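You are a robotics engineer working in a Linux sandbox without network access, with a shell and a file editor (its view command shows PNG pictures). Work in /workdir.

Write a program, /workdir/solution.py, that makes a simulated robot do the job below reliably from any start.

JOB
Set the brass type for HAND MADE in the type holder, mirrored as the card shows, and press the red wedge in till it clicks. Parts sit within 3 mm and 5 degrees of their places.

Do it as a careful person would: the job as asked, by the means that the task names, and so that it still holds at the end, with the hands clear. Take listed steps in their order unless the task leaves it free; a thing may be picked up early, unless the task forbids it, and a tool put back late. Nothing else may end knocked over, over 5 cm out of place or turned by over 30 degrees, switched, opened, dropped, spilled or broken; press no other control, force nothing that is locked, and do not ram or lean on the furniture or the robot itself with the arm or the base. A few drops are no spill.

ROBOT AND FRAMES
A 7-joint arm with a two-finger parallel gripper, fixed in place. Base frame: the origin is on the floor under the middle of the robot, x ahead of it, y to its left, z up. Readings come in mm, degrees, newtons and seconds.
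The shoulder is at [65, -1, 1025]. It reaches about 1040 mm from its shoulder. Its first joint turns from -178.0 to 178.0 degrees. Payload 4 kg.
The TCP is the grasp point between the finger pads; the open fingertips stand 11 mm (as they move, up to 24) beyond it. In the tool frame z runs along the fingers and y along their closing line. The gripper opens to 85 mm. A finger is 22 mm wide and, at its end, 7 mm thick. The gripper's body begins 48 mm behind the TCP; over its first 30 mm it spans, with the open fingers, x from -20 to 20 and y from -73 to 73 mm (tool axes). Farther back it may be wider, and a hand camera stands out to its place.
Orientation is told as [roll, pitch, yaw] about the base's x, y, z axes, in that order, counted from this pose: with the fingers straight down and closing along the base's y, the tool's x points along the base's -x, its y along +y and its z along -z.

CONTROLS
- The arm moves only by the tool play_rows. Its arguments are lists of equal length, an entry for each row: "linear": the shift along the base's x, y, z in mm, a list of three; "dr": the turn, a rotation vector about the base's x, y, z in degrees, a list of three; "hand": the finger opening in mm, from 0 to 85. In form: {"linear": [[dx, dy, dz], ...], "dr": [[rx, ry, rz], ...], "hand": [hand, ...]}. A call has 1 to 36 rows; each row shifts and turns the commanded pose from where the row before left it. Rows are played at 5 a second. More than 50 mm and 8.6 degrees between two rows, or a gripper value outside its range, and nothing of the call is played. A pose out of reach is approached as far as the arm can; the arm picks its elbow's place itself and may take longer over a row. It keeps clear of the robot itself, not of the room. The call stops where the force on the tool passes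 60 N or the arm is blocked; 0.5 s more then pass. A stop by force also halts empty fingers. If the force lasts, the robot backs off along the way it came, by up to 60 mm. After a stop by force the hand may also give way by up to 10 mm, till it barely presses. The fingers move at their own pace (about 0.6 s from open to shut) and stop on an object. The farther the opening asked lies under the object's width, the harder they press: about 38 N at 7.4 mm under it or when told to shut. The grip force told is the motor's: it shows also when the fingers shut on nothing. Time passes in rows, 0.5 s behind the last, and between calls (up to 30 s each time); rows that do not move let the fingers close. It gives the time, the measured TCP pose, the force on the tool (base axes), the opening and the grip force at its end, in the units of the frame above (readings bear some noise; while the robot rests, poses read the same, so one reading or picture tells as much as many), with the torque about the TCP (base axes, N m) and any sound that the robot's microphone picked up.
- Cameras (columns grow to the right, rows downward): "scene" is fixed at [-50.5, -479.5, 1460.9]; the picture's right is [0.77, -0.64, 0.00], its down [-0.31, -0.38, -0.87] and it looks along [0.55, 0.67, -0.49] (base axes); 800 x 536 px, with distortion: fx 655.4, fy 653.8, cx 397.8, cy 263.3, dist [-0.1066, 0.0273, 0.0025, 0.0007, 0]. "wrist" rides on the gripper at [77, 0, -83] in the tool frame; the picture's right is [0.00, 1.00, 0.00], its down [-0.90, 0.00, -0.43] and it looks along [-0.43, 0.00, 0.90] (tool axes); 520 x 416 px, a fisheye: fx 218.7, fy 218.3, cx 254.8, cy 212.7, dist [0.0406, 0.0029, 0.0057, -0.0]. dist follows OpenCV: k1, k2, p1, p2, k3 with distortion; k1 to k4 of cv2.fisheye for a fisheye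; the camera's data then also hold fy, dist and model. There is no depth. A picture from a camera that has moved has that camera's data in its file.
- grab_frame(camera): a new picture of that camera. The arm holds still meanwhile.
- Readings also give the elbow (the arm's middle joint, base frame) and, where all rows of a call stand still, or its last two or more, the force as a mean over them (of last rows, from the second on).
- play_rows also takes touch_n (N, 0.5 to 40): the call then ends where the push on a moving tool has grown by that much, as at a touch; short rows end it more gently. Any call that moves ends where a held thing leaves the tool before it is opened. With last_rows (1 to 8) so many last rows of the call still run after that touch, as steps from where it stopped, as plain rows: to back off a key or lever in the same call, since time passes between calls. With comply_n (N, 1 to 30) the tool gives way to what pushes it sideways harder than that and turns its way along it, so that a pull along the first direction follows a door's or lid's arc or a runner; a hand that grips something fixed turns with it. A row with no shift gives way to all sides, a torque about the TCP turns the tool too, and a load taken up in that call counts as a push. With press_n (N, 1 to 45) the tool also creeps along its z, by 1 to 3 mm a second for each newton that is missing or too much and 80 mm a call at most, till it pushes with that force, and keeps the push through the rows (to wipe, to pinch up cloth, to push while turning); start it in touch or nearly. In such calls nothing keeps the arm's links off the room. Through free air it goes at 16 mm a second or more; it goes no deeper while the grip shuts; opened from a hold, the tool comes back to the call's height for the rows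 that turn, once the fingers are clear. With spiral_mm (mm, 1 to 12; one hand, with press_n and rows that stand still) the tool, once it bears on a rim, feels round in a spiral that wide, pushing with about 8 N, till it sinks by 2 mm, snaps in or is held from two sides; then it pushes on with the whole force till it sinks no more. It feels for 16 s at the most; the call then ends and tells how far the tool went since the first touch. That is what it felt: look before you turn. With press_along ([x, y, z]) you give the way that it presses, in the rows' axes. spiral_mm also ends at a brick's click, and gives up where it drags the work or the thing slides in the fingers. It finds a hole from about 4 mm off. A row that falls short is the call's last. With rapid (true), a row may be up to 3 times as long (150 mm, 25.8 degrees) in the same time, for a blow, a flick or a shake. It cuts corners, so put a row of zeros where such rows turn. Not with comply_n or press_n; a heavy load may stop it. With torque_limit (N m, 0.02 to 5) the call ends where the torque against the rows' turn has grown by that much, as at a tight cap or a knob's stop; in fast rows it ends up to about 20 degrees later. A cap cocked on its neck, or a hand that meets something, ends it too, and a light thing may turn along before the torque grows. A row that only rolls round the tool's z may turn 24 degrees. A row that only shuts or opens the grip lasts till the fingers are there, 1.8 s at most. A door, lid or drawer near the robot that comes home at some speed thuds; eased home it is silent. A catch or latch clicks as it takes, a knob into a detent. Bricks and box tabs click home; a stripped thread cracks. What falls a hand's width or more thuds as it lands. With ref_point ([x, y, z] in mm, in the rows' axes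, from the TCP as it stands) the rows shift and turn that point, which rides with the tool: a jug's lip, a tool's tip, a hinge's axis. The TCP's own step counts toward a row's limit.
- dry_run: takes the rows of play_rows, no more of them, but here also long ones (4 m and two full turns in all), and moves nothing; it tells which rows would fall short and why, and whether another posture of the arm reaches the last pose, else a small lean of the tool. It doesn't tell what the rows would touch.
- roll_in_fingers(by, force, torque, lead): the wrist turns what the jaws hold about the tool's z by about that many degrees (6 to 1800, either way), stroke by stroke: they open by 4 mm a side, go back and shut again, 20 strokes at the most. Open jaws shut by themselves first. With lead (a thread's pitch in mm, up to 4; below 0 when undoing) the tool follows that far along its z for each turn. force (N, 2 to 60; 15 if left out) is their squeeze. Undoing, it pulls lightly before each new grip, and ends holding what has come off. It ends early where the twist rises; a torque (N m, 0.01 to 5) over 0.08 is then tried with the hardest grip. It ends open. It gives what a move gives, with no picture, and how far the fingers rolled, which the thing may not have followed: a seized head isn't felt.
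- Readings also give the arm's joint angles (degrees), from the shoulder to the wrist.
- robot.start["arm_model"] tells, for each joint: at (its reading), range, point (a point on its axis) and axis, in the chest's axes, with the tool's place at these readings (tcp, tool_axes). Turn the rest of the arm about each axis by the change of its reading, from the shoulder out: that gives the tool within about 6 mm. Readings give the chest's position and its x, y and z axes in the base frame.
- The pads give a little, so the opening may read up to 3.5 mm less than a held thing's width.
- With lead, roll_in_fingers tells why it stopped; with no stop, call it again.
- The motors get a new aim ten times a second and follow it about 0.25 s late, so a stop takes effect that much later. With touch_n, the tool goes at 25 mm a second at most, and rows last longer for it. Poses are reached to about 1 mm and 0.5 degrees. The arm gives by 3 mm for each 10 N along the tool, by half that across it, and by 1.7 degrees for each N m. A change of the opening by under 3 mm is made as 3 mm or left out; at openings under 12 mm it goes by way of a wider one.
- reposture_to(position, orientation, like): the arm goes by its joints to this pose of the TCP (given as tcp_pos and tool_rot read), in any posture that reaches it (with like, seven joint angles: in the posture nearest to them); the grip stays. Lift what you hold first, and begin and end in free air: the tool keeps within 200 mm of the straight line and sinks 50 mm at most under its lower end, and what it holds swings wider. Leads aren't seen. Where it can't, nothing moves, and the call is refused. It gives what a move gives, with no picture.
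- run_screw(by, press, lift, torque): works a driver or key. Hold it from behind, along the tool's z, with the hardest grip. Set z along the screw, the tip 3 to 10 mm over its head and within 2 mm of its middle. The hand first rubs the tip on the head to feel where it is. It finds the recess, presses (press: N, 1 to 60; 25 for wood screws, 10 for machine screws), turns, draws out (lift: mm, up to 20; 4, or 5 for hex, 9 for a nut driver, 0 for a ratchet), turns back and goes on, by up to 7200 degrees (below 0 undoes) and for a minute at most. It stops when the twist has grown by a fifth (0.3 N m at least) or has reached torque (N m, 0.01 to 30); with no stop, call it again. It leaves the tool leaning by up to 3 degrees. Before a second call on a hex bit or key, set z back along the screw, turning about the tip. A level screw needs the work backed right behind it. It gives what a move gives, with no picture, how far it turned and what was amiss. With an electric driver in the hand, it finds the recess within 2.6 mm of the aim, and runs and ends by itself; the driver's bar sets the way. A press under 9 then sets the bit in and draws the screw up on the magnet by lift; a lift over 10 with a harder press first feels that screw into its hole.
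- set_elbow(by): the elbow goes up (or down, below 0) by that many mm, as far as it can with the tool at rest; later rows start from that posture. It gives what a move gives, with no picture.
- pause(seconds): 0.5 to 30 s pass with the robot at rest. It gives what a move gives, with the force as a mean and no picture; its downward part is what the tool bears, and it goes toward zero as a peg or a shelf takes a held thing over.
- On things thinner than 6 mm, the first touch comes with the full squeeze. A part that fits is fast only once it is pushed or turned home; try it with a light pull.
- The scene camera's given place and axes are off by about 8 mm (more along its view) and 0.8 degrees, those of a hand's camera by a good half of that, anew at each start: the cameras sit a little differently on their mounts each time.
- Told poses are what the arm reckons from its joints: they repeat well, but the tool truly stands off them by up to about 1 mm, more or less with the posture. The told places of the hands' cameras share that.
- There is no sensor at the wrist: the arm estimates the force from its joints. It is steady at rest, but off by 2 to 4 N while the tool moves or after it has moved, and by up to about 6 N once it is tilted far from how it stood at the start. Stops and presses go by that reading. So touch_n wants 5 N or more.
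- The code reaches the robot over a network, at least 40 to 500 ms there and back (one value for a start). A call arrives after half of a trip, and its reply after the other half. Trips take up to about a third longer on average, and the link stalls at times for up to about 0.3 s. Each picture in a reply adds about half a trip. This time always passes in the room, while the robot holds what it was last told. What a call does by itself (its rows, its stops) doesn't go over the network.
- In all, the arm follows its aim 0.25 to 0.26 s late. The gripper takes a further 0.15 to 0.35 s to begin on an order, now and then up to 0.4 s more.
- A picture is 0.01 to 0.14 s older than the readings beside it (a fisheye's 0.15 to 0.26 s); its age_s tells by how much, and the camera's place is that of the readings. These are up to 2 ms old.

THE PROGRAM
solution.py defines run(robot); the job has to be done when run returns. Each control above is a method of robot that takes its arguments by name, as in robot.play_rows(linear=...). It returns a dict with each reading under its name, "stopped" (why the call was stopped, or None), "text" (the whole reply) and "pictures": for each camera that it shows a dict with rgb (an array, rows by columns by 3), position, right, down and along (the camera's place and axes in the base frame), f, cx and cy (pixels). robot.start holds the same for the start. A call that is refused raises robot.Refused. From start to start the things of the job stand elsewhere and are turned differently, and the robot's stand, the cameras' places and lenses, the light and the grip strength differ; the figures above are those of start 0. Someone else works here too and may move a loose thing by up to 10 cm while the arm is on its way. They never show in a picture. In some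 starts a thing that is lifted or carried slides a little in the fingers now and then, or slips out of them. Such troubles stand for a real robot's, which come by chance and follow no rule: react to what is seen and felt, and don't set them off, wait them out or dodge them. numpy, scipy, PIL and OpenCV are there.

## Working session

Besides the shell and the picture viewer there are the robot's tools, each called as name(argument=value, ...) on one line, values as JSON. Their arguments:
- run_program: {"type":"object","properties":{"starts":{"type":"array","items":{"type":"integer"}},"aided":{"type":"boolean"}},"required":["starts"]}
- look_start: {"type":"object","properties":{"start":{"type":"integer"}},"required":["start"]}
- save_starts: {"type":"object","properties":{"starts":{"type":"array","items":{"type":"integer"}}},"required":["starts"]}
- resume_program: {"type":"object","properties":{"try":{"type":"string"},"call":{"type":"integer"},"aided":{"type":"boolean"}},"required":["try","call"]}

Start 0 reads:
clock: 0.0
tcp_pos: [131.4, 352.3, 1151.8]
tool_rot: [0.0, 0.0, 0.0]
ft_force: [0.0, 0.0, 0.0]
moment: [0.0, 0.0, 0.0]
grip_width: 85.3
grip_force: 0.0
joint angles: [77.8, 6.3, -0.6, 80.4, 0.1, 93.3, 101.6]
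elbow: [75.2, 44.0, 1443.1]
chest position: [0.2, 0.0, 1024.9]
chest axes: [[1.0, -0.0002, 0.0], [0.0002, 1.0, 0.0], [0.0, 0.0, 1.0]]
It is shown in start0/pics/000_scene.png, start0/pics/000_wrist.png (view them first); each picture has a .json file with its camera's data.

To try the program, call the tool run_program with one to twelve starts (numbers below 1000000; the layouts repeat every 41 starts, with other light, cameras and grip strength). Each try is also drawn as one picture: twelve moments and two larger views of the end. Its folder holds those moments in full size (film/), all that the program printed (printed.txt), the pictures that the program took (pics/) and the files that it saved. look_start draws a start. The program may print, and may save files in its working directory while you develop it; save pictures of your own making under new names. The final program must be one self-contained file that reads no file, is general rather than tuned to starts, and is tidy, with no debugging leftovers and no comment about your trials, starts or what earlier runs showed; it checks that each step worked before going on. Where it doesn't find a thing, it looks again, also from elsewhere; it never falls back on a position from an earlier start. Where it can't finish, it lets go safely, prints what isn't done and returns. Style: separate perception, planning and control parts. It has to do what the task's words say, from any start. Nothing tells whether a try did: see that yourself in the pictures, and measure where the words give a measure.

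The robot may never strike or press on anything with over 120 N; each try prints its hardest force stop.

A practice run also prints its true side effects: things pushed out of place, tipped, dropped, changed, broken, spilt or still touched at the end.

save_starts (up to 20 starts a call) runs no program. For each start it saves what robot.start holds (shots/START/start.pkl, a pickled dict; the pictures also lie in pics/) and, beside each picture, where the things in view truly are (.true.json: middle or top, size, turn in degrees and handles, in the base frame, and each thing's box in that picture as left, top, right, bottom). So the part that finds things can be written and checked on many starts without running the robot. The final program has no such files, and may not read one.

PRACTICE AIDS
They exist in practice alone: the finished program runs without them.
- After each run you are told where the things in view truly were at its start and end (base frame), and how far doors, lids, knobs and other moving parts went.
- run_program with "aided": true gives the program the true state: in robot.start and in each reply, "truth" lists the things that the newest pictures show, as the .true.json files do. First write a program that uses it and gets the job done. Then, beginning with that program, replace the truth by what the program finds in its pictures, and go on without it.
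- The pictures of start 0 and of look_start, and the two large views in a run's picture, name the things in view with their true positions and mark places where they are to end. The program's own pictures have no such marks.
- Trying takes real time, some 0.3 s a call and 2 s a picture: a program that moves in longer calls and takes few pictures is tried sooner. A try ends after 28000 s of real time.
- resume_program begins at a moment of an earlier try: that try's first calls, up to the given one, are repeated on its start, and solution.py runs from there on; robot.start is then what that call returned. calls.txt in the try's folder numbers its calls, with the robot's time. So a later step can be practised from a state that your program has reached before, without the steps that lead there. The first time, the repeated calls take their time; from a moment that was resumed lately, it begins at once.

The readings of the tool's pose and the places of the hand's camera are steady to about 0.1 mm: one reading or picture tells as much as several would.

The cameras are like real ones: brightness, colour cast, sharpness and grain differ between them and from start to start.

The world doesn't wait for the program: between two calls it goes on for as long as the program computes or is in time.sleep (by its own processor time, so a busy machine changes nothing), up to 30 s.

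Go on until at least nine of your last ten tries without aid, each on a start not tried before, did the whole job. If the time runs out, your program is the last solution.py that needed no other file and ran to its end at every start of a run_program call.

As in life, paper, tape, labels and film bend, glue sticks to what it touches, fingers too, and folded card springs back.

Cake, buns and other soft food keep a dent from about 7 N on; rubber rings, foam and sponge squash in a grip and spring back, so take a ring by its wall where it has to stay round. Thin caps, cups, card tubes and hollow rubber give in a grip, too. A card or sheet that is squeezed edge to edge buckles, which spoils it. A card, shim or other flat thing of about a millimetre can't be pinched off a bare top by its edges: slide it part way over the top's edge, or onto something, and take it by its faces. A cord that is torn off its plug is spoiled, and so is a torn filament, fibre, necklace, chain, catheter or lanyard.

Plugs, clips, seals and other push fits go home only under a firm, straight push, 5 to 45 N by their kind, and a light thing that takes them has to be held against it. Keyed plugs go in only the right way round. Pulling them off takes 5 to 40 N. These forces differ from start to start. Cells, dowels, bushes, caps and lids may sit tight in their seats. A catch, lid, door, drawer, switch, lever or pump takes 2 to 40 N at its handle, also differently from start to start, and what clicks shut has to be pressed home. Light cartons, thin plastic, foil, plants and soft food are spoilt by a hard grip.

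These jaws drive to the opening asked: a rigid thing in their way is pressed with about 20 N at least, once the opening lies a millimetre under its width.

```bash
cd /workdir; ls -laR . | head -50; cat start0/pics/*.json
```

```text
.:
total 16
drwxr-xr-x  4 agent agent 4096 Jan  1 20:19 .
drwxr-xr-x 22 root  root  4096 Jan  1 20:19 ..
drwxr-xr-x  2 agent agent 4096 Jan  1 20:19 pics
drwxr-xr-x  3 agent agent 4096 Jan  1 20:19 start0

./pics:
total 8
drwxr-xr-x 2 agent agent 4096 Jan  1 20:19 .
drwxr-xr-x 4 agent agent 4096 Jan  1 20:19 ..

./start0:
total 12
drwxr-xr-x 3 agent agent 4096 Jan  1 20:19 .
drwxr-xr-x 4 agent agent 4096 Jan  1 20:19 ..
drwxr-xr-x 2 agent agent 4096 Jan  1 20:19 pics

./start0/pics:
total 1028
drwxr-xr-x 2 agent agent   4096 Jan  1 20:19 .
drwxr-xr-x 3 agent agent   4096 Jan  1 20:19 ..
-rw-r--r-- 1 agent agent    275 Jan  1  1970 000_scene.json
-rw-r--r-- 1 agent agent 690165 Jan  1  1970 000_scene.png
-rw-r--r-- 1 agent agent    266 Jan  1  1970 000_wrist.json
-rw-r--r-- 1 agent agent 341717 Jan  1  1970 000_wrist.png
{"position": [-50.5, -479.5, 1460.9], "right": [0.7724, -0.6351, 0.0], "down": [-0.3094, -0.3763, -0.8733], "along": [0.5547, 0.6745, -0.4872], "f": 655.4, "cx": 397.8, "cy": 263.3, "fy": 653.8, "dist": [-0.1066, 0.0273, 0.0025, 0.0007, 0], "model": "radial", "age_s": 0.101}{"position": [54.7, 352.5, 1234.6], "right": [-0.0001, 1.0, -0.0008], "down": [0.9027, 0.0004, 0.4302], "along": [0.4302, -0.0007, -0.9027], "f": 218.7, "cx": 254.8, "cy": 212.7, "fy": 218.3, "dist": [0.0406, 0.0029, 0.0057, -0.0], "model": "fisheye", "age_s": 0.18}
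```

View /workdir/start0/pics/000_scene.png

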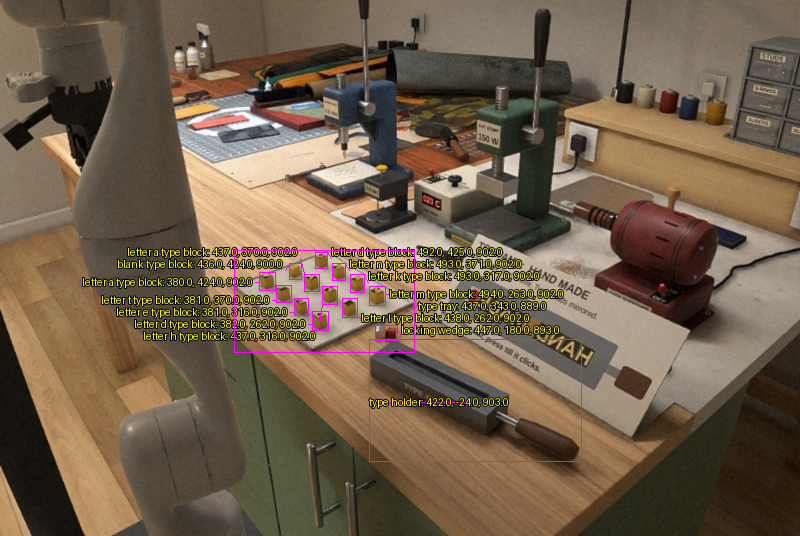

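View /workdir/start0/pics/000_wrist.png

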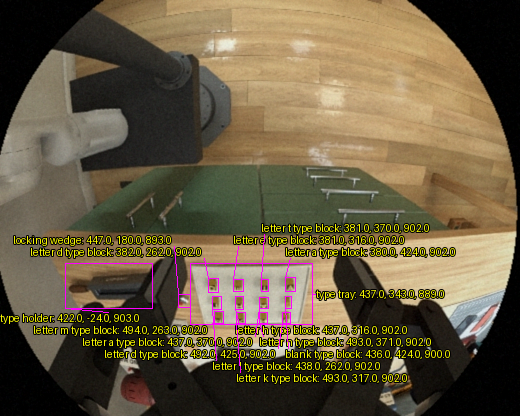

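save_starts(starts=[0,1,2,3,4,5,6,7,8,9,10,11,12,13,14,15,16,17,18,19])

```text
shots/0: start.pkl, pics/000_scene.true.json, pics/000_wrist.true.json
shots/1: start.pkl, pics/000_scene.true.json, pics/000_wrist.true.json
shots/2: start.pkl, pics/000_scene.true.json, pics/000_wrist.true.json
shots/3: start.pkl, pics/000_scene.true.json, pics/000_wrist.true.json
shots/4: start.pkl, pics/000_scene.true.json, pics/000_wrist.true.json
shots/5: start.pkl, pics/000_scene.true.json, pics/000_wrist.true.json
shots/6: start.pkl, pics/000_scene.true.json, pics/000_wrist.true.json
shots/7: start.pkl, pics/000_scene.true.json, pics/000_wrist.true.json
shots/8: start.pkl, pics/000_scene.true.json, pics/000_wrist.true.json
shots/9: start.pkl, pics/000_scene.true.json, pics/000_wrist.true.json
shots/10: start.pkl, pics/000_scene.true.json, pics/000_wrist.true.json
shots/11: start.pkl, pics/000_scene.true.json, pics/000_wrist.true.json
shots/12: start.pkl, pics/000_scene.true.json, pics/000_wrist.true.json
shots/13: start.pkl, pics/000_scene.true.json, pics/000_wrist.true.json
shots/14: start.pkl, pics/000_scene.true.json, pics/000_wrist.true.json
shots/15: start.pkl, pics/000_scene.true.json, pics/000_wrist.true.json
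shots/16: start.pkl, pics/000_scene.true.json, pics/000_wrist.true.json
shots/17: start.pkl, pics/000_scene.true.json, pics/000_wrist.true.json
shots/18: start.pkl, pics/000_scene.true.json, pics/000_wrist.true.json
shots/19: start.pkl, pics/000_scene.true.json, pics/000_wrist.true.json
```

```bash
cd /workdir; ls -R shots | head -30; cat shots/0/pics/*scene.true.json; nproc; free -g; python3 -V; pip list 2>/dev/null
```

```text
shots:
0
1
10
11
12
13
14
15
16
17
18
19
2
3
4
5
6
7
8
9

shots/0:
pics
start.pkl

shots/0/pics:
000_scene.json
000_scene.png
000_scene.true.json
{"time_s": 0.0, "things": [{"name": "type holder", "centre": [422.0, -24.0, 903.0], "size": [298.0, 52.0, 36.0], "yaw": -79.0, "tilt": 0, "foot_top_z": [885.0, 921.0], "box": [369, 339, 581, 461]}, {"name": "letter h type block", "centre": [437.0, 316.0, 902.0], "size": [15.0, 17.0, 23.0], "yaw": -87.0, "tilt": 0, "foot_top_z": [890.0, 913.0], "box": [322, 286, 337, 304]}, {"name": "letter a type block", "centre": [380.0, 424.0, 902.0], "size": [16.0, 17.0, 23.0], "yaw": 94.0, "tilt": 0, "foot_top_z": [890.0, 913.0], "box": [259, 272, 275, 290]}, {"name": "letter n type block", "centre": [493.0, 371.0, 902.0], "size": [15.0, 17.0, 23.0], "yaw": -94.0, "tilt": 0, "foot_top_z": [890.0, 913.0], "box": [332, 263, 345, 280]}, {"name": "letter d type block", "centre": [382.0, 262.0, 902.0], "size": [15.0, 17.0, 23.0], "yaw": -88.0, "tilt": 0, "foot_top_z": [890.0, 913.0], "box": [312, 311, 328, 330]}, {"name": "blank type block", "centre": [436.0, 424.0, 900.0], "size": [11.0, 17.0, 20.0], "yaw": -85.0, "tilt": 0, "foot_top_z": [890.0, 910.0], "box": [289, 263, 301, 279]}, {"name": "letter m type block", "centre": [494.0, 263.0, 902.0], "size": [18.0, 17.0, 23.0], "yaw": -93.0, "tilt": 0, "foot_top_z": [890.0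, 913.0], "box": [369, 286, 385, 305]}, {"name": "letter a type block", "centre": [437.0, 370.0, 902.0], "size": [16.0, 17.0, 23.0], "yaw": -86.0, "tilt": 0, "foot_top_z": [890.0, 913.0], "box": [304, 274, 319, 291]}, {"name": "letter d type block", "centre": [492.0, 425.0, 902.0], "size": [15.0, 17.0, 23.0], "yaw": 87.0, "tilt": 0, "foot_top_z": [890.0, 913.0], "box": [315, 252, 327, 268]}, {"name": "letter e type block", "centre": [381.0, 316.0, 902.0], "size": [13.0, 17.0, 23.0], "yaw": -2.0, "tilt": 0, "foot_top_z": [890.0, 913.0], "box": [294, 298, 308, 315]}, {"name": "locking wedge", "centre": [447.0, 180.0, 893.0], "size": [16.0, 17.0, 31.0], "yaw": -42.0, "tilt": 92, "foot_top_z": [885.0, 901.0], "box": [375, 325, 397, 340]}, {"name": "letter t type block", "centre": [381.0, 370.0, 902.0], "size": [14.0, 17.0, 23.0], "yaw": -93.0, "tilt": 0, "foot_top_z": [890.0, 913.0], "box": [276, 285, 291, 302]}, {"name": "type tray", "centre": [437.0, 343.0, 889.0], "size": [250.0, 200.0, 9.0], "yaw": -90.0, "tilt": 0, "foot_top_z": [885.0, 894.0], "box": [234, 250, 414, 352]}, {"name": "letter l type block", "centre": [438.0, 262.0, 902.0], "size": [13.0, 17.0, 23.0], "yaw": 92.0, "tilt": 0, "foot_top_z": [890.0, 913.0], "box": [342, 298, 357, 317]}, {"name": "letter k type block", "centre": [493.0, 317.0, 902.0], "size": [15.0, 17.0, 23.0], "yaw": -86.0, "tilt": 0, "foot_top_z": [890.0, 913.0], "box": [350, 274, 364, 292]}]}2
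               total        used        free      shared  buff/cache   available
Mem:               3           0           3           0           0           3
Swap:              0           0           0
Python 3.13.15
```

```bash
cd /workdir; python3 -c "
import pickle, cv2, scipy, numpy, PIL
print(cv2.__version__, scipy.__version__, numpy.__version__, PIL.__version__)
s=pickle.load(open('shots/0/start.pkl','rb'))
for k,v in s.items():
    if k=='pictures':
        for c,p in v.items(): print(c,{a:(b if a!='rgb' else b.shape) for a,b in p.items()})
    else: print(k,v)
"
python3 -c "
import json,pickle
for i in range(20):
    s=pickle.load(open(f'/workdir/shots/{i}/start.pkl','rb'))
    t=json.load(open(f'/workdir/shots/{i}/pics/000_scene.true.json'))['things']
    print(i,s['tcp_pos'],s['tool_rot'],s['pictures']['scene']['position'], len(t))
    for x in t:
        if 'block' not in x['name']: print('    ',x['name'],x['centre'],x['size'],x['yaw'],x['tilt'],x['foot_top_z'])
    print('    ',[(x['name'].split()[1] if 'letter' in x['name'] else '_',int(x['yaw']),x['tilt']) for x in t if 'block' in x['name']])
"; fc-list | head -30
```

```text
4.12.0 1.16.1 2.3.5 12.3.0
stopped None
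text clock: 0.0
tcp_pos: [131.4, 352.3, 1151.8]
tool_rot: [0.0, 0.0, 0.0]
ft_force: [0.0, 0.0, 0.0]
moment: [0.0, 0.0, 0.0]
grip_width: 85.3
grip_force: 0.0
joint angles: [77.8, 6.3, -0.6, 80.4, 0.1, 93.3, 101.6]
elbow: [75.2, 44.0, 1443.1]
chest position: [0.2, 0.0, 1024.9]
chest axes: [[1.0, -0.0002, 0.0], [0.0002, 1.0, 0.0], [0.0, 0.0, 1.0]]
clock 0.0
tcp_pos [131.4, 352.3, 1151.8]
tool_rot [0.0, 0.0, 0.0]
ft_force [0.0, 0.0, 0.0]
moment [0.0, 0.0, 0.0]
grip_width 85.3
grip_force 0.0
joint angles [77.8, 6.3, -0.6, 80.4, 0.1, 93.3, 101.6]
elbow [75.2, 44.0, 1443.1]
chest position [0.2, 0.0, 1024.9]
chest axes [[1.0, -0.0002, 0.0], [0.0002, 1.0, 0.0], [0.0, 0.0, 1.0]]
scene {'position': array([ -50.5, -479.5, 1460.9]), 'right': array([ 0.7724, -0.6351,  0.    ]), 'down': array([-0.3094, -0.3763, -0.8733]), 'along': array([ 0.5547,  0.6745, -0.4872]), 'f': 655.4, 'cx': 397.8, 'cy': 263.3, 'fy': 653.8, 'dist': array([-0.1066,  0.0273,  0.0025,  0.0007,  0.    ]), 'model': 'radial', 'age_s': 0.101, 'rgb': (536, 800, 3)}
wrist {'position': array([  54.7,  352.5, 1234.6]), 'right': array([-1.e-04,  1.e+00, -8.e-04]), 'down': array([9.027e-01, 4.000e-04, 4.302e-01]), 'along': array([ 4.302e-01, -7.000e-04, -9.027e-01]), 'f': 218.7, 'cx': 254.8, 'cy': 212.7, 'fy': 218.3, 'dist': array([ 0.0406,  0.0029,  0.0057, -0.    ]), 'model': 'fisheye', 'age_s': 0.18, 'rgb': (416, 520, 3)}
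arm_model {'at': [77.8, 6.27, -0.63, 80.4, 0.09, 93.34, 101.56], 'range': [[-175.0, 175.0], [-126.0, 126.0], [-175.0, 175.0], [2.0, 145.0], [-175.0, 175.0], [-117.0, 117.0], [-175.0, 175.0]], 'point': [[60.0, 0.0, -128.4], [65.3, -1.1, 0.0], [76.3, 20.0, 209.1], [75.0, 43.7, 418.2], [110.5, 248.8, 430.4], [131.5, 352.5, 436.5], [131.4, 352.5, 269.1]], 'axis': [[0.0, 0.0, 1.0], [-0.9774, 0.2114, 0.0], [-0.0231, -0.1068, -0.994], [-0.9797, 0.2007, 0.0012], [-0.2004, -0.978, -0.0581], [-0.9796, 0.2008, -0.0004], [-0.0004, 0.0002, 1.0]], 'slides': [False, False, False, False, False, False, False], 'tcp': [131.5, 352.5, 127.0], 'tool_axes': [[-1.0, 0.0003, -0.0004], [0.0003, 1.0, -0.0002], [0.0004, -0.0002, -1.0]]}
0 [131.4, 352.3, 1151.8] [0.0, 0.0, 0.0] [ -50.5 -479.5 1460.9] 15
     type holder [422.0, -24.0, 903.0] [298.0, 52.0, 36.0] -79.0 0 [885.0, 921.0]
     locking wedge [447.0, 180.0, 893.0] [16.0, 17.0, 31.0] -42.0 92 [885.0, 901.0]
     type tray [437.0, 343.0, 889.0] [250.0, 200.0, 9.0] -90.0 0 [885.0, 894.0]
     [('h', -87, 0), ('a', 94, 0), ('n', -94, 0), ('d', -88, 0), ('_', -85, 0), ('m', -93, 0), ('a', -86, 0), ('d', 87, 0), ('e', -2, 0), ('t', -93, 0), ('l', 92, 0), ('k', -86, 0)]
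1 [345.5, 147.7, 1142.5] [-0.1, 0.0, 0.0] [-204.1  344.3 1733.9] 16
     type holder [482.0, 243.0, 903.0] [298.0, 52.0, 36.0] -40.0 0 [885.0, 921.0]
     locking wedge [306.0, 362.0, 893.0] [16.0, 17.0, 31.0] 53.0 92 [885.0, 901.0]
     setting card [563.0, 323.0, 945.0] [360.0, 105.0, 121.0] -45.0 0 [885.0, 1006.0]
     type tray [203.0, 482.0, 889.0] [250.0, 200.0, 9.0] -49.0 0 [885.0, 894.0]
     [('h', -46, 0), ('a', 135, 0), ('n', -53, 0), ('d', -47, 0), ('_', -44, 0), ('m', -52, 0), ('a', -45, 0), ('d', 128, 0), ('e', 39, 0), ('l', 133, 0), ('k', -45, 0), ('t', -52, 0)]
2 [251.2, 279.9, 1137.3] [0.0, 0.0, 0.0] [-671.5  610.2 1748.9] 16
     type holder [415.0, 390.0, 903.0] [298.0, 52.0, 36.0] -44.0 0 [885.0, 921.0]
     locking wedge [374.0, 323.0, 893.0] [16.0, 17.0, 31.0] -16.0 92 [885.0, 901.0]
     setting card [493.0, 465.0, 945.0] [360.0, 105.0, 121.0] -45.0 0 [885.0, 1006.0]
     type tray [180.0, 619.0, 889.0] [250.0, 200.0, 9.0] -50.0 0 [885.0, 894.0]
     [('h', -47, 0), ('a', 134, 0), ('n', -54, 0), ('d', -48, 0), ('_', -45, 0), ('m', -53, 0), ('a', -46, 0), ('d', 127, 0), ('e', 38, 0), ('l', 132, 0), ('t', -53, 0), ('k', -46, 0)]
3 [332.4, 259.4, 1195.0] [0.1, 0.0, 0.2] [-340.2  296.1 1633. ] 16
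     type holder [469.0, 258.0, 903.0] [298.0, 52.0, 36.0] -48.0 0 [885.0, 921.0]
     locking wedge [438.0, 194.0, 893.0] [16.0, 17.0, 31.0] -175.0 92 [885.0, 901.0]
     setting card [563.0, 323.0, 945.0] [360.0, 105.0, 121.0] -45.0 0 [885.0, 1006.0]
     type tray [207.0, 491.0, 889.0] [250.0, 200.0, 9.0] -43.0 0 [885.0, 894.0]
     [('h', -40, 0), ('a', 141, 0), ('n', -47, 0), ('d', -41, 0), ('_', -38, 0), ('m', -46, 0), ('a', -39, 0), ('d', 134, 0), ('e', 45, 0), ('l', 139, 0), ('k', -39, 0), ('t', -46, 0)]
4 [181.6, 329.4, 1202.2] [-0.1, 0.0, -0.1] [ 346.1 -189.2 1698.6] 15
     type holder [460.0, 340.0, 903.0] [298.0, 52.0, 36.0] -45.0 0 [885.0, 921.0]
     locking wedge [322.0, 340.0, 893.0] [16.0, 17.0, 31.0] 32.0 92 [885.0, 901.0]
     type tray [224.0, 566.0, 889.0] [250.0, 200.0, 9.0] -21.0 0 [885.0, 894.0]
     [('h', -18, 0), ('a', 163, 0), ('n', -25, 0), ('d', -19, 0), ('_', -16, 0), ('m', -24, 0), ('a', -17, 0), ('d', 156, 0), ('e', 67, 0), ('t', -24, 0), ('l', 161, 0), ('k', -17, 0)]
5 [114.3, 358.3, 1170.7] [0.0, 0.0, 0.0] [ 310.6 -174.6 1666.1] 15
     type holder [388.0, 326.0, 903.0] [298.0, 52.0, 36.0] -71.0 0 [885.0, 921.0]
     locking wedge [230.0, 434.0, 893.0] [16.0, 17.0, 31.0] 11.0 92 [885.0, 901.0]
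     type tray [160.0, 622.0, 889.0] [250.0, 200.0, 9.0] -45.0 0 [885.0, 894.0]
     [('h', -42, 0), ('a', 139, 0), ('n', -49, 0), ('d', -43, 0), ('_', -40, 0), ('m', -48, 0), ('a', -41, 0), ('d', 132, 0), ('e', 43, 0), ('l', 137, 0), ('t', -48, 0), ('k', -41, 0)]
6 [266.8, 264.7, 1155.1] [0.1, 0.1, -0.1] [ 465.6 -403.4 1546.6] 16
     type holder [547.0, 215.0, 903.0] [298.0, 52.0, 36.0] -47.0 0 [885.0, 921.0]
     locking wedge [529.0, 128.0, 893.0] [16.0, 17.0, 31.0] -99.0 92 [885.0, 901.0]
     type tray [311.0, 491.0, 889.0] [250.0, 200.0, 9.0] -41.0 0 [885.0, 894.0]
     setting card [634.0, 323.0, 945.0] [360.0, 105.0, 121.0] -45.0 0 [885.0, 1006.0]
     [('h', -38, 0), ('a', 143, 0), ('n', -45, 0), ('d', -39, 0), ('_', -36, 0), ('m', -44, 0), ('a', -37, 0), ('d', 136, 0), ('e', 47, 0), ('l', 141, 0), ('t', -44, 0), ('k', -37, 0)]
7 [-4.0, 376.2, 1168.5] [0.0, 0.0, 0.1] [ 372.1 -352.  1463.4] 14
     type holder [448.0, 320.0, 903.0] [298.0, 52.0, 36.0] -57.0 0 [885.0, 921.0]
     locking wedge [296.0, 338.0, 893.0] [16.0, 17.0, 31.0] -92.0 92 [884.0, 901.0]
     type tray [239.0, 588.0, 889.0] [250.0, 200.0, 9.0] -46.0 0 [885.0, 894.0]
     [('h', -43, 0), ('a', 138, 0), ('n', -50, 0), ('d', -44, 0), ('_', -41, 0), ('m', -49, 0), ('a', -42, 0), ('d', 131, 0), ('e', 42, 0), ('t', -49, 0), ('l', 136, 0)]
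8 [42.5, 373.5, 1183.8] [-0.1, 0.0, 0.1] [ 380.8 -243.7 1633.2] 15
     type holder [403.0, 276.0, 903.0] [298.0, 52.0, 36.0] -46.0 0 [885.0, 921.0]
     locking wedge [248.0, 344.0, 893.0] [16.0, 17.0, 31.0] -79.0 92 [885.0, 901.0]
     type tray [239.0, 566.0, 889.0] [250.0, 200.0, 9.0] -54.0 0 [885.0, 894.0]
     [('h', -51, 0), ('a', 130, 0), ('n', -58, 0), ('d', -52, 0), ('_', -49, 0), ('m', -57, 0), ('a', -50, 0), ('d', 123, 0), ('e', 34, 0), ('t', -57, 0), ('l', 128, 0), ('k', -50, 0)]
9 [236.5, 293.1, 1113.6] [0.2, 0.0, -0.1] [-496.3  535.4 1832.1] 15
     type holder [586.0, 288.0, 903.0] [298.0, 52.0, 36.0] -44.0 0 [885.0, 921.0]
     locking wedge [378.0, 326.0, 893.0] [16.0, 17.0, 31.0] 136.0 92 [885.0, 901.0]
     type tray [285.0, 514.0, 889.0] [250.0, 200.0, 9.0] -44.0 0 [885.0, 894.0]
     [('h', -41, 0), ('a', 140, 0), ('n', -48, 0), ('d', -42, 0), ('_', -39, 0), ('m', -47, 0), ('a', -40, 0), ('d', 133, 0), ('e', 44, 0), ('l', 138, 0), ('t', -47, 0), ('k', -40, 0)]
10 [382.2, 255.4, 1113.0] [0.0, 0.0, 0.1] [-387.1  588.2 1594.1] 16
     type holder [308.0, 329.0, 903.0] [298.0, 52.0, 36.0] -51.0 0 [885.0, 921.0]
     locking wedge [240.0, 632.0, 893.0] [16.0, 17.0, 31.0] 74.0 92 [885.0, 901.0]
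     setting card [461.0, 432.0, 945.0] [360.0, 105.0, 121.0] -46.0 0 [885.0, 1006.0]Traceback (most recent call last):
  File "<string>", line 8, in <module>
    if 'block' not in x['name']: print('    ',x['name'],x['centre'],x['size'],x['yaw'],x['tilt'],x['foot_top_z'])
                                                                    ~^^^^^^^^
KeyError: 'size'
bash: fc-list: command not found
```

View /workdir/shots/0/pics/000_scene.png

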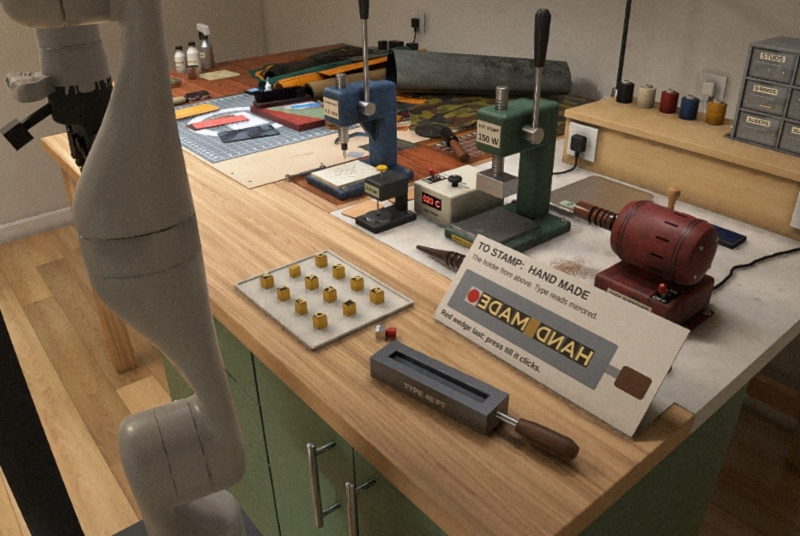

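```bash
cd /workdir; python3 -c "
import json,pickle
for i in range(10,20):
    s=pickle.load(open(f'/workdir/shots/{i}/start.pkl','rb'))
    t=json.load(open(f'/workdir/shots/{i}/pics/000_scene.true.json'))['things']
    print(i,s['tcp_pos'],s['tool_rot'],s['pictures']['scene']['position'], len(t))
    for x in t:
        if 'size' not in x: print('   ??',x); continue
        if 'block' not in x['name']: print('    ',x['name'],x['centre'],x['size'],x['yaw'],x['tilt'],x['foot_top_z'])
    print('    ',[(x['name'].split()[1] if 'letter' in x['name'] else '_',int(x['yaw']),x['tilt']) for x in t if 'block' in x['name'] and 'yaw' in x])
"
python3 -c "
from PIL import Image
im=Image.open('shots/0/pics/000_scene.png').crop((220,220,700,480)).resize((1440,780),Image.LANCZOS); im.save('pics/z0.png')
W=Image.new('RGB',(1600,1608))
for i in range(1,7):
    W.paste(Image.open(f'shots/{i}/pics/000_scene.png'),(800*((i-1)%2),536*((i-1)//2)))
W.save('pics/m1.png')
"
```

```text
10 [382.2, 255.4, 1113.0] [0.0, 0.0, 0.1] [-387.1  588.2 1594.1] 16
     type holder [308.0, 329.0, 903.0] [298.0, 52.0, 36.0] -51.0 0 [885.0, 921.0]
     locking wedge [240.0, 632.0, 893.0] [16.0, 17.0, 31.0] 74.0 92 [885.0, 901.0]
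     setting card [461.0, 432.0, 945.0] [360.0, 105.0, 121.0] -46.0 0 [885.0, 1006.0]
   ?? {'name': 'burnisher switch', 'centre': [638.0, 532.0, 956.0], 'handles': [[637.0, 531.0, 959.0]], 'moves': 'turns', 'axis': [-0.71, 0.71, 0.0], 'pivot': [643.0, 537.0, 941.0], 'now': -0.0, 'shut_open': [0.0, 50.0], 'box': [270, 145, 277, 156]}
     luggage tag blank [428.0, 612.0, 887.0] [54.0, 90.0, 4.0] 47.0 0 [885.0, 889.0]
     [('h', -41, 0), ('a', 140, 0), ('n', -48, 0), ('d', -42, 0), ('_', -39, 0), ('m', -47, 0), ('a', -40, 0), ('d', 133, 0), ('e', 44, 0), ('l', 138, 0), ('k', -40, 0)]
11 [335.2, 252.6, 1188.0] [0.0, 0.0, 0.0] [ 615.  -279.9 1536.2] 16
     type holder [522.0, 279.0, 903.0] [298.0, 52.0, 36.0] -70.0 0 [885.0, 921.0]
     locking wedge [386.0, 625.0, 893.0] [16.0, 17.0, 31.0] 150.0 92 [885.0, 901.0]
     type tray [280.0, 530.0, 889.0] [250.0, 200.0, 9.0] -50.0 0 [885.0, 894.0]
     setting card [634.0, 394.0, 945.0] [360.0, 105.0, 121.0] -45.0 0 [885.0, 1006.0]
     [('h', -47, 0), ('a', 134, 0), ('n', -54, 0), ('d', -48, 0), ('_', -45, 0), ('m', -53, 0), ('a', -46, 0), ('d', 127, 0), ('e', 38, 0), ('l', 132, 0), ('t', -53, 0), ('k', -46, 0)]
12 [189.3, 324.5, 1174.5] [0.0, -0.1, 0.0] [ 108.2 -491.6 1607.6] 14
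     type holder [514.0, -94.0, 903.0] [298.0, 52.0, 36.0] -96.0 0 [885.0, 921.0]
     locking wedge [429.0, -87.0, 893.0] [16.0, 17.0, 31.0] 80.0 92 [885.0, 901.0]
     type tray [536.0, 312.0, 889.0] [250.0, 200.0, 9.0] -99.0 0 [885.0, 894.0]
     [('h', -96, 0), ('a', 85, 0), ('n', -103, 0), ('d', -97, 0), ('_', -94, 0), ('m', -102, 0), ('a', -95, 0), ('d', 78, 0), ('e', -11, 0), ('t', -102, 0), ('l', 83, 0)]
13 [447.0, 107.7, 1113.3] [0.0, -0.1, 0.1] [-157.3  393.5 1725.5] 13
     type holder [530.0, 261.0, 903.0] [298.0, 52.0, 36.0] -52.0 0 [885.0, 921.0]
     locking wedge [363.0, 308.0, 893.0] [16.0, 17.0, 31.0] 123.0 92 [885.0, 901.0]
     setting card [599.0, 359.0, 945.0] [360.0, 105.0, 121.0] -45.0 0 [885.0, 1006.0]
     [('h', -30, 0), ('a', 151, 0), ('n', -37, 0), ('d', -31, 0), ('_', -28, 0), ('m', -36, 0), ('a', -29, 0), ('d', 144, 0), ('e', 55, 0), ('l', 149, 0)]
14 [369.5, 70.0, 1181.5] [0.0, 0.0, 0.1] [-166.6  387.4 1699.8] 11
     type holder [467.0, 286.0, 903.0] [298.0, 52.0, 36.0] -49.0 0 [885.0, 921.0]
     locking wedge [453.0, 198.0, 893.0] [16.0, 17.0, 31.0] 162.0 92 [885.0, 901.0]
     [('h', -36, 0), ('a', 145, 0), ('n', -43, 0), ('d', -37, 0), ('_', -34, 0), ('m', -42, 0), ('a', -35, 0), ('d', 138, 0), ('e', 49, 0)]
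15 [211.6, 311.0, 1144.4] [0.0, 0.0, 0.0] [ 389.  -404.5 1514.6] 16
     type holder [453.0, 276.0, 903.0] [298.0, 52.0, 36.0] 141.0 0 [885.0, 921.0]
     locking wedge [309.0, 296.0, 893.0] [16.0, 17.0, 31.0] -104.0 92 [885.0, 901.0]
     type tray [214.0, 519.0, 889.0] [250.0, 200.0, 9.0] -22.0 0 [885.0, 894.0]
     setting card [563.0, 323.0, 945.0] [360.0, 105.0, 121.0] -45.0 0 [885.0, 1006.0]
     [('h', -19, 0), ('a', 162, 0), ('n', -26, 0), ('d', -20, 0), ('_', -17, 0), ('m', -25, 0), ('a', -18, 0), ('d', 155, 0), ('e', 66, 0), ('t', -25, 0), ('l', 160, 0), ('k', -18, 0)]
16 [-0.4, 376.8, 1170.5] [0.2, 0.1, 0.1] [ 256.2 -138.8 1727.4] 15
     type holder [382.0, 314.0, 903.0] [298.0, 52.0, 36.0] -43.0 0 [885.0, 921.0]
     locking wedge [337.0, 203.0, 893.0] [16.0, 17.0, 31.0] 71.0 92 [885.0, 901.0]
     type tray [167.0, 564.0, 889.0] [250.0, 200.0, 9.0] -40.0 0 [885.0, 894.0]
     [('h', -37, 0), ('a', 144, 0), ('n', -44, 0), ('d', -38, 0), ('_', -35, 0), ('m', -43, 0), ('a', -36, 0), ('d', 137, 0), ('e', 48, 0), ('t', -43, 0), ('l', 142, 0), ('k', -36, 0)]
17 [363.7, 279.0, 1113.6] [0.1, 0.0, 0.1] [-374.2  252.1 1585. ] 16
     type holder [461.0, 248.0, 903.0] [298.0, 52.0, 36.0] -54.0 0 [885.0, 921.0]
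     locking wedge [373.0, 158.0, 893.0] [16.0, 17.0, 31.0] -35.0 92 [885.0, 901.0]
     setting card [563.0, 323.0, 945.0] [360.0, 105.0, 121.0] -45.0 0 [885.0, 1006.0]
     type tray [223.0, 462.0, 889.0] [250.0, 200.0, 9.0] -33.0 0 [885.0, 894.0]
     [('h', -30, 0), ('a', 151, 0), ('n', -37, 0), ('d', -31, 0), ('_', -28, 0), ('m', -36, 0), ('a', -29, 0), ('d', 144, 0), ('e', 55, 0), ('l', 149, 0), ('k', -29, 0), ('t', -36, 0)]
18 [50.6, 415.6, 1113.0] [0.0, 0.0, 0.0] [ 244.5 -418.1 1515.7] 15
     type holder [440.0, 248.0, 903.0] [298.0, 52.0, 36.0] -29.0 0 [885.0, 921.0]
     locking wedge [272.0, 353.0, 893.0] [16.0, 17.0, 31.0] -22.0 92 [885.0, 901.0]
     type tray [178.0, 516.0, 889.0] [250.0, 200.0, 9.0] -39.0 0 [885.0, 894.0]
     [('h', -36, 0), ('a', 145, 0), ('n', -43, 0), ('d', -37, 0), ('_', -34, 0), ('m', -42, 0), ('a', -35, 0), ('d', 138, 0), ('e', 49, 0), ('t', -42, 0), ('l', 143, 0), ('k', -35, 0)]
19 [305.7, 219.3, 1216.7] [0.0, 0.0, 0.0] [ 548.7 -311.1 1533. ] 14
     type holder [488.0, 296.0, 903.0] [298.0, 52.0, 36.0] -46.0 0 [885.0, 921.0]
     locking wedge [405.0, 237.0, 893.0] [16.0, 17.0, 31.0] -104.0 92 [885.0, 901.0]
     setting card [563.0, 394.0, 945.0] [360.0, 105.0, 121.0] -45.0 0 [885.0, 1006.0]
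     [('h', -39, 0), ('a', 142, 0), ('n', -46, 0), ('d', -40, 0), ('_', -37, 0), ('m', -45, 0), ('a', -38, 0), ('d', 135, 0), ('e', 46, 0), ('l', 140, 0), ('t', -45, 0)]
```

View /workdir/pics/z0.png

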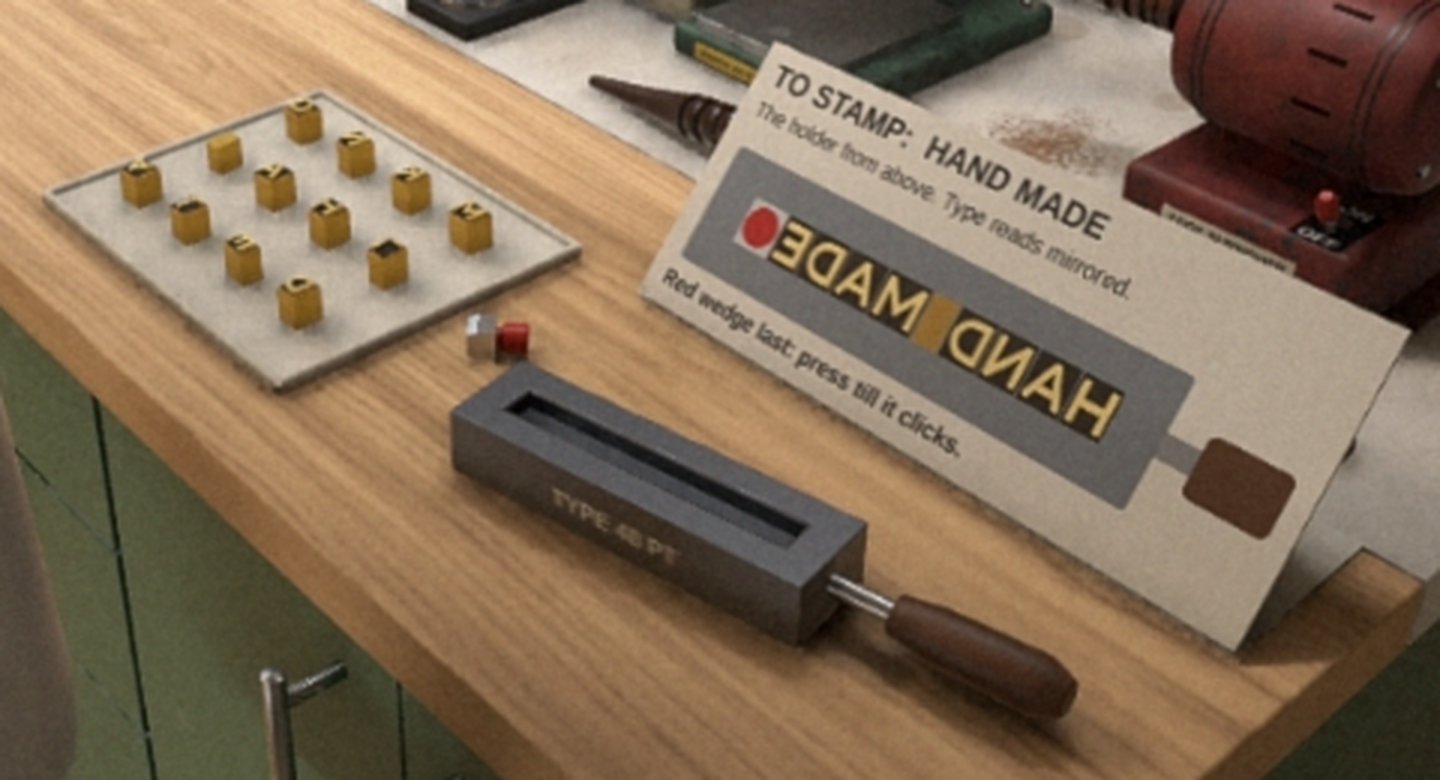

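View /workdir/pics/m1.png

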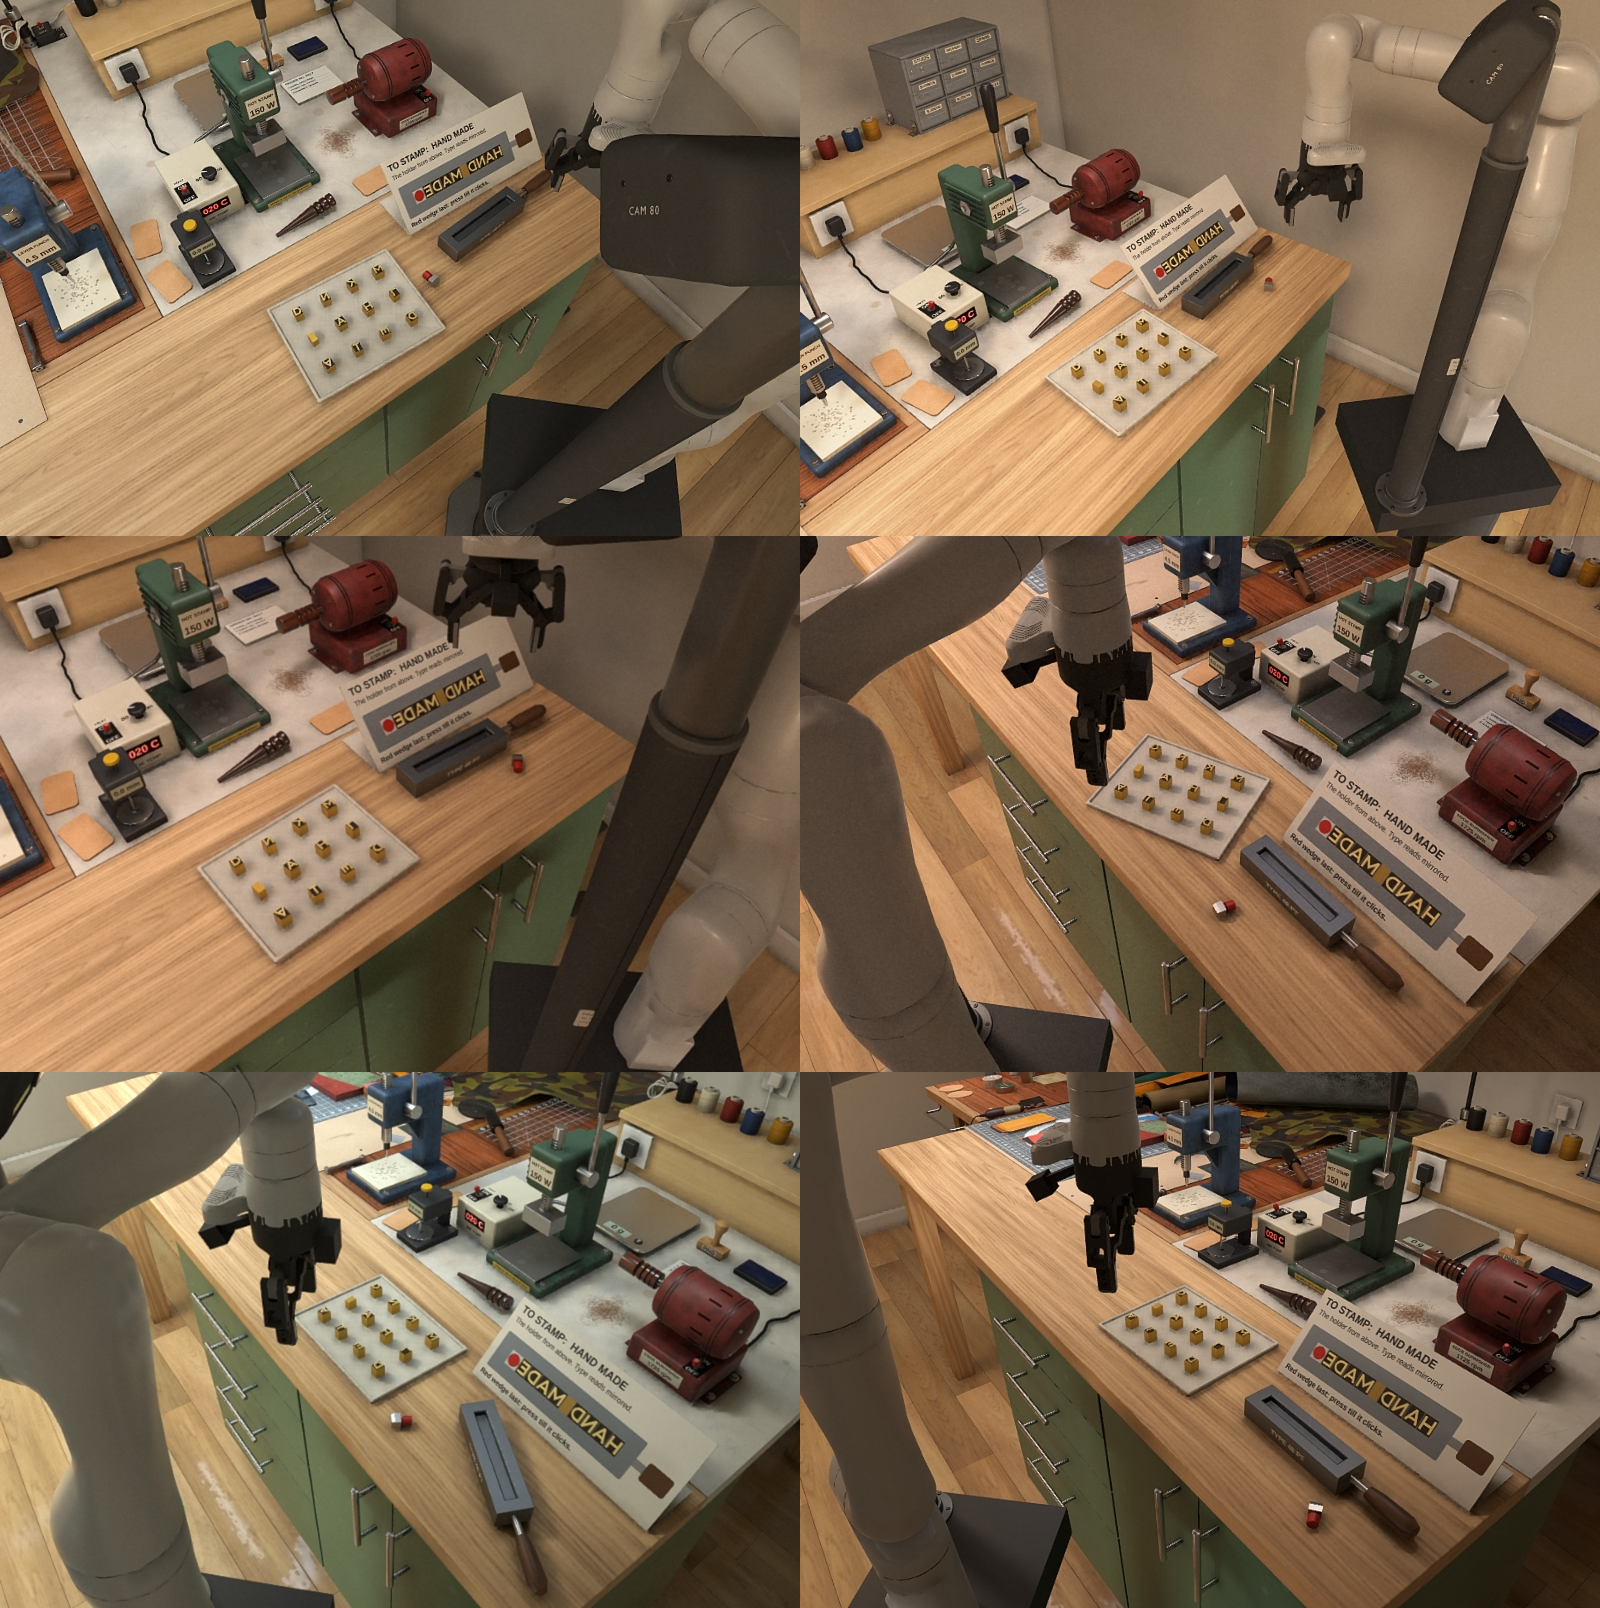

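save_starts(starts=[20,21,22,23,24,25,26,27,28,29])

```text
shots/20: start.pkl, pics/000_scene.true.json, pics/000_wrist.true.json
shots/21: start.pkl, pics/000_scene.true.json, pics/000_wrist.true.json
shots/22: start.pkl, pics/000_scene.true.json, pics/000_wrist.true.json
shots/23: start.pkl, pics/000_scene.true.json, pics/000_wrist.true.json
shots/24: start.pkl, pics/000_scene.true.json, pics/000_wrist.true.json
shots/25: start.pkl, pics/000_scene.true.json, pics/000_wrist.true.json
shots/26: start.pkl, pics/000_scene.true.json, pics/000_wrist.true.json
shots/27: start.pkl, pics/000_scene.true.json, pics/000_wrist.true.json
shots/28: start.pkl, pics/000_scene.true.json, pics/000_wrist.true.json
shots/29: start.pkl, pics/000_scene.true.json, pics/000_wrist.true.json
```

save_starts(starts=[30,31,32,33,34,35,36,37,38,39,40])

```text
shots/30: start.pkl, pics/000_scene.true.json, pics/000_wrist.true.json
shots/31: start.pkl, pics/000_scene.true.json, pics/000_wrist.true.json
shots/32: start.pkl, pics/000_scene.true.json, pics/000_wrist.true.json
shots/33: start.pkl, pics/000_scene.true.json, pics/000_wrist.true.json
shots/34: start.pkl, pics/000_scene.true.json, pics/000_wrist.true.json
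shots/35: start.pkl, pics/000_scene.true.json, pics/000_wrist.true.json
shots/36: start.pkl, pics/000_scene.true.json, pics/000_wrist.true.json
shots/37: start.pkl, pics/000_scene.true.json, pics/000_wrist.true.json
shots/38: start.pkl, pics/000_scene.true.json, pics/000_wrist.true.json
shots/39: start.pkl, pics/000_scene.true.json, pics/000_wrist.true.json
shots/40: start.pkl, pics/000_scene.true.json, pics/000_wrist.true.json
```

look_start(start=15)

```text
clock: 0.0
tcp_pos: [211.6, 311.0, 1144.4]
tool_rot: [0.0, 0.0, 0.0]
ft_force: [0.0, 0.0, 0.0]
moment: [0.0, 0.0, 0.0]
grip_width: 85.1
grip_force: 0.2
joint angles: [61.9, 4.4, -2.0, 84.0, 0.2, 91.6, 116.1]
elbow: [80.0, 26.1, 1444.1]
chest position: [-0.1, 0.1, 1025.0]
chest axes: [[1.0, 0.0004, 0.0], [-0.0004, 1.0, 0.0], [0.0, 0.0, 1.0]]
pictures: runs/004_start15/pics/000_scene.png, runs/004_start15/pics/000_wrist.png
```

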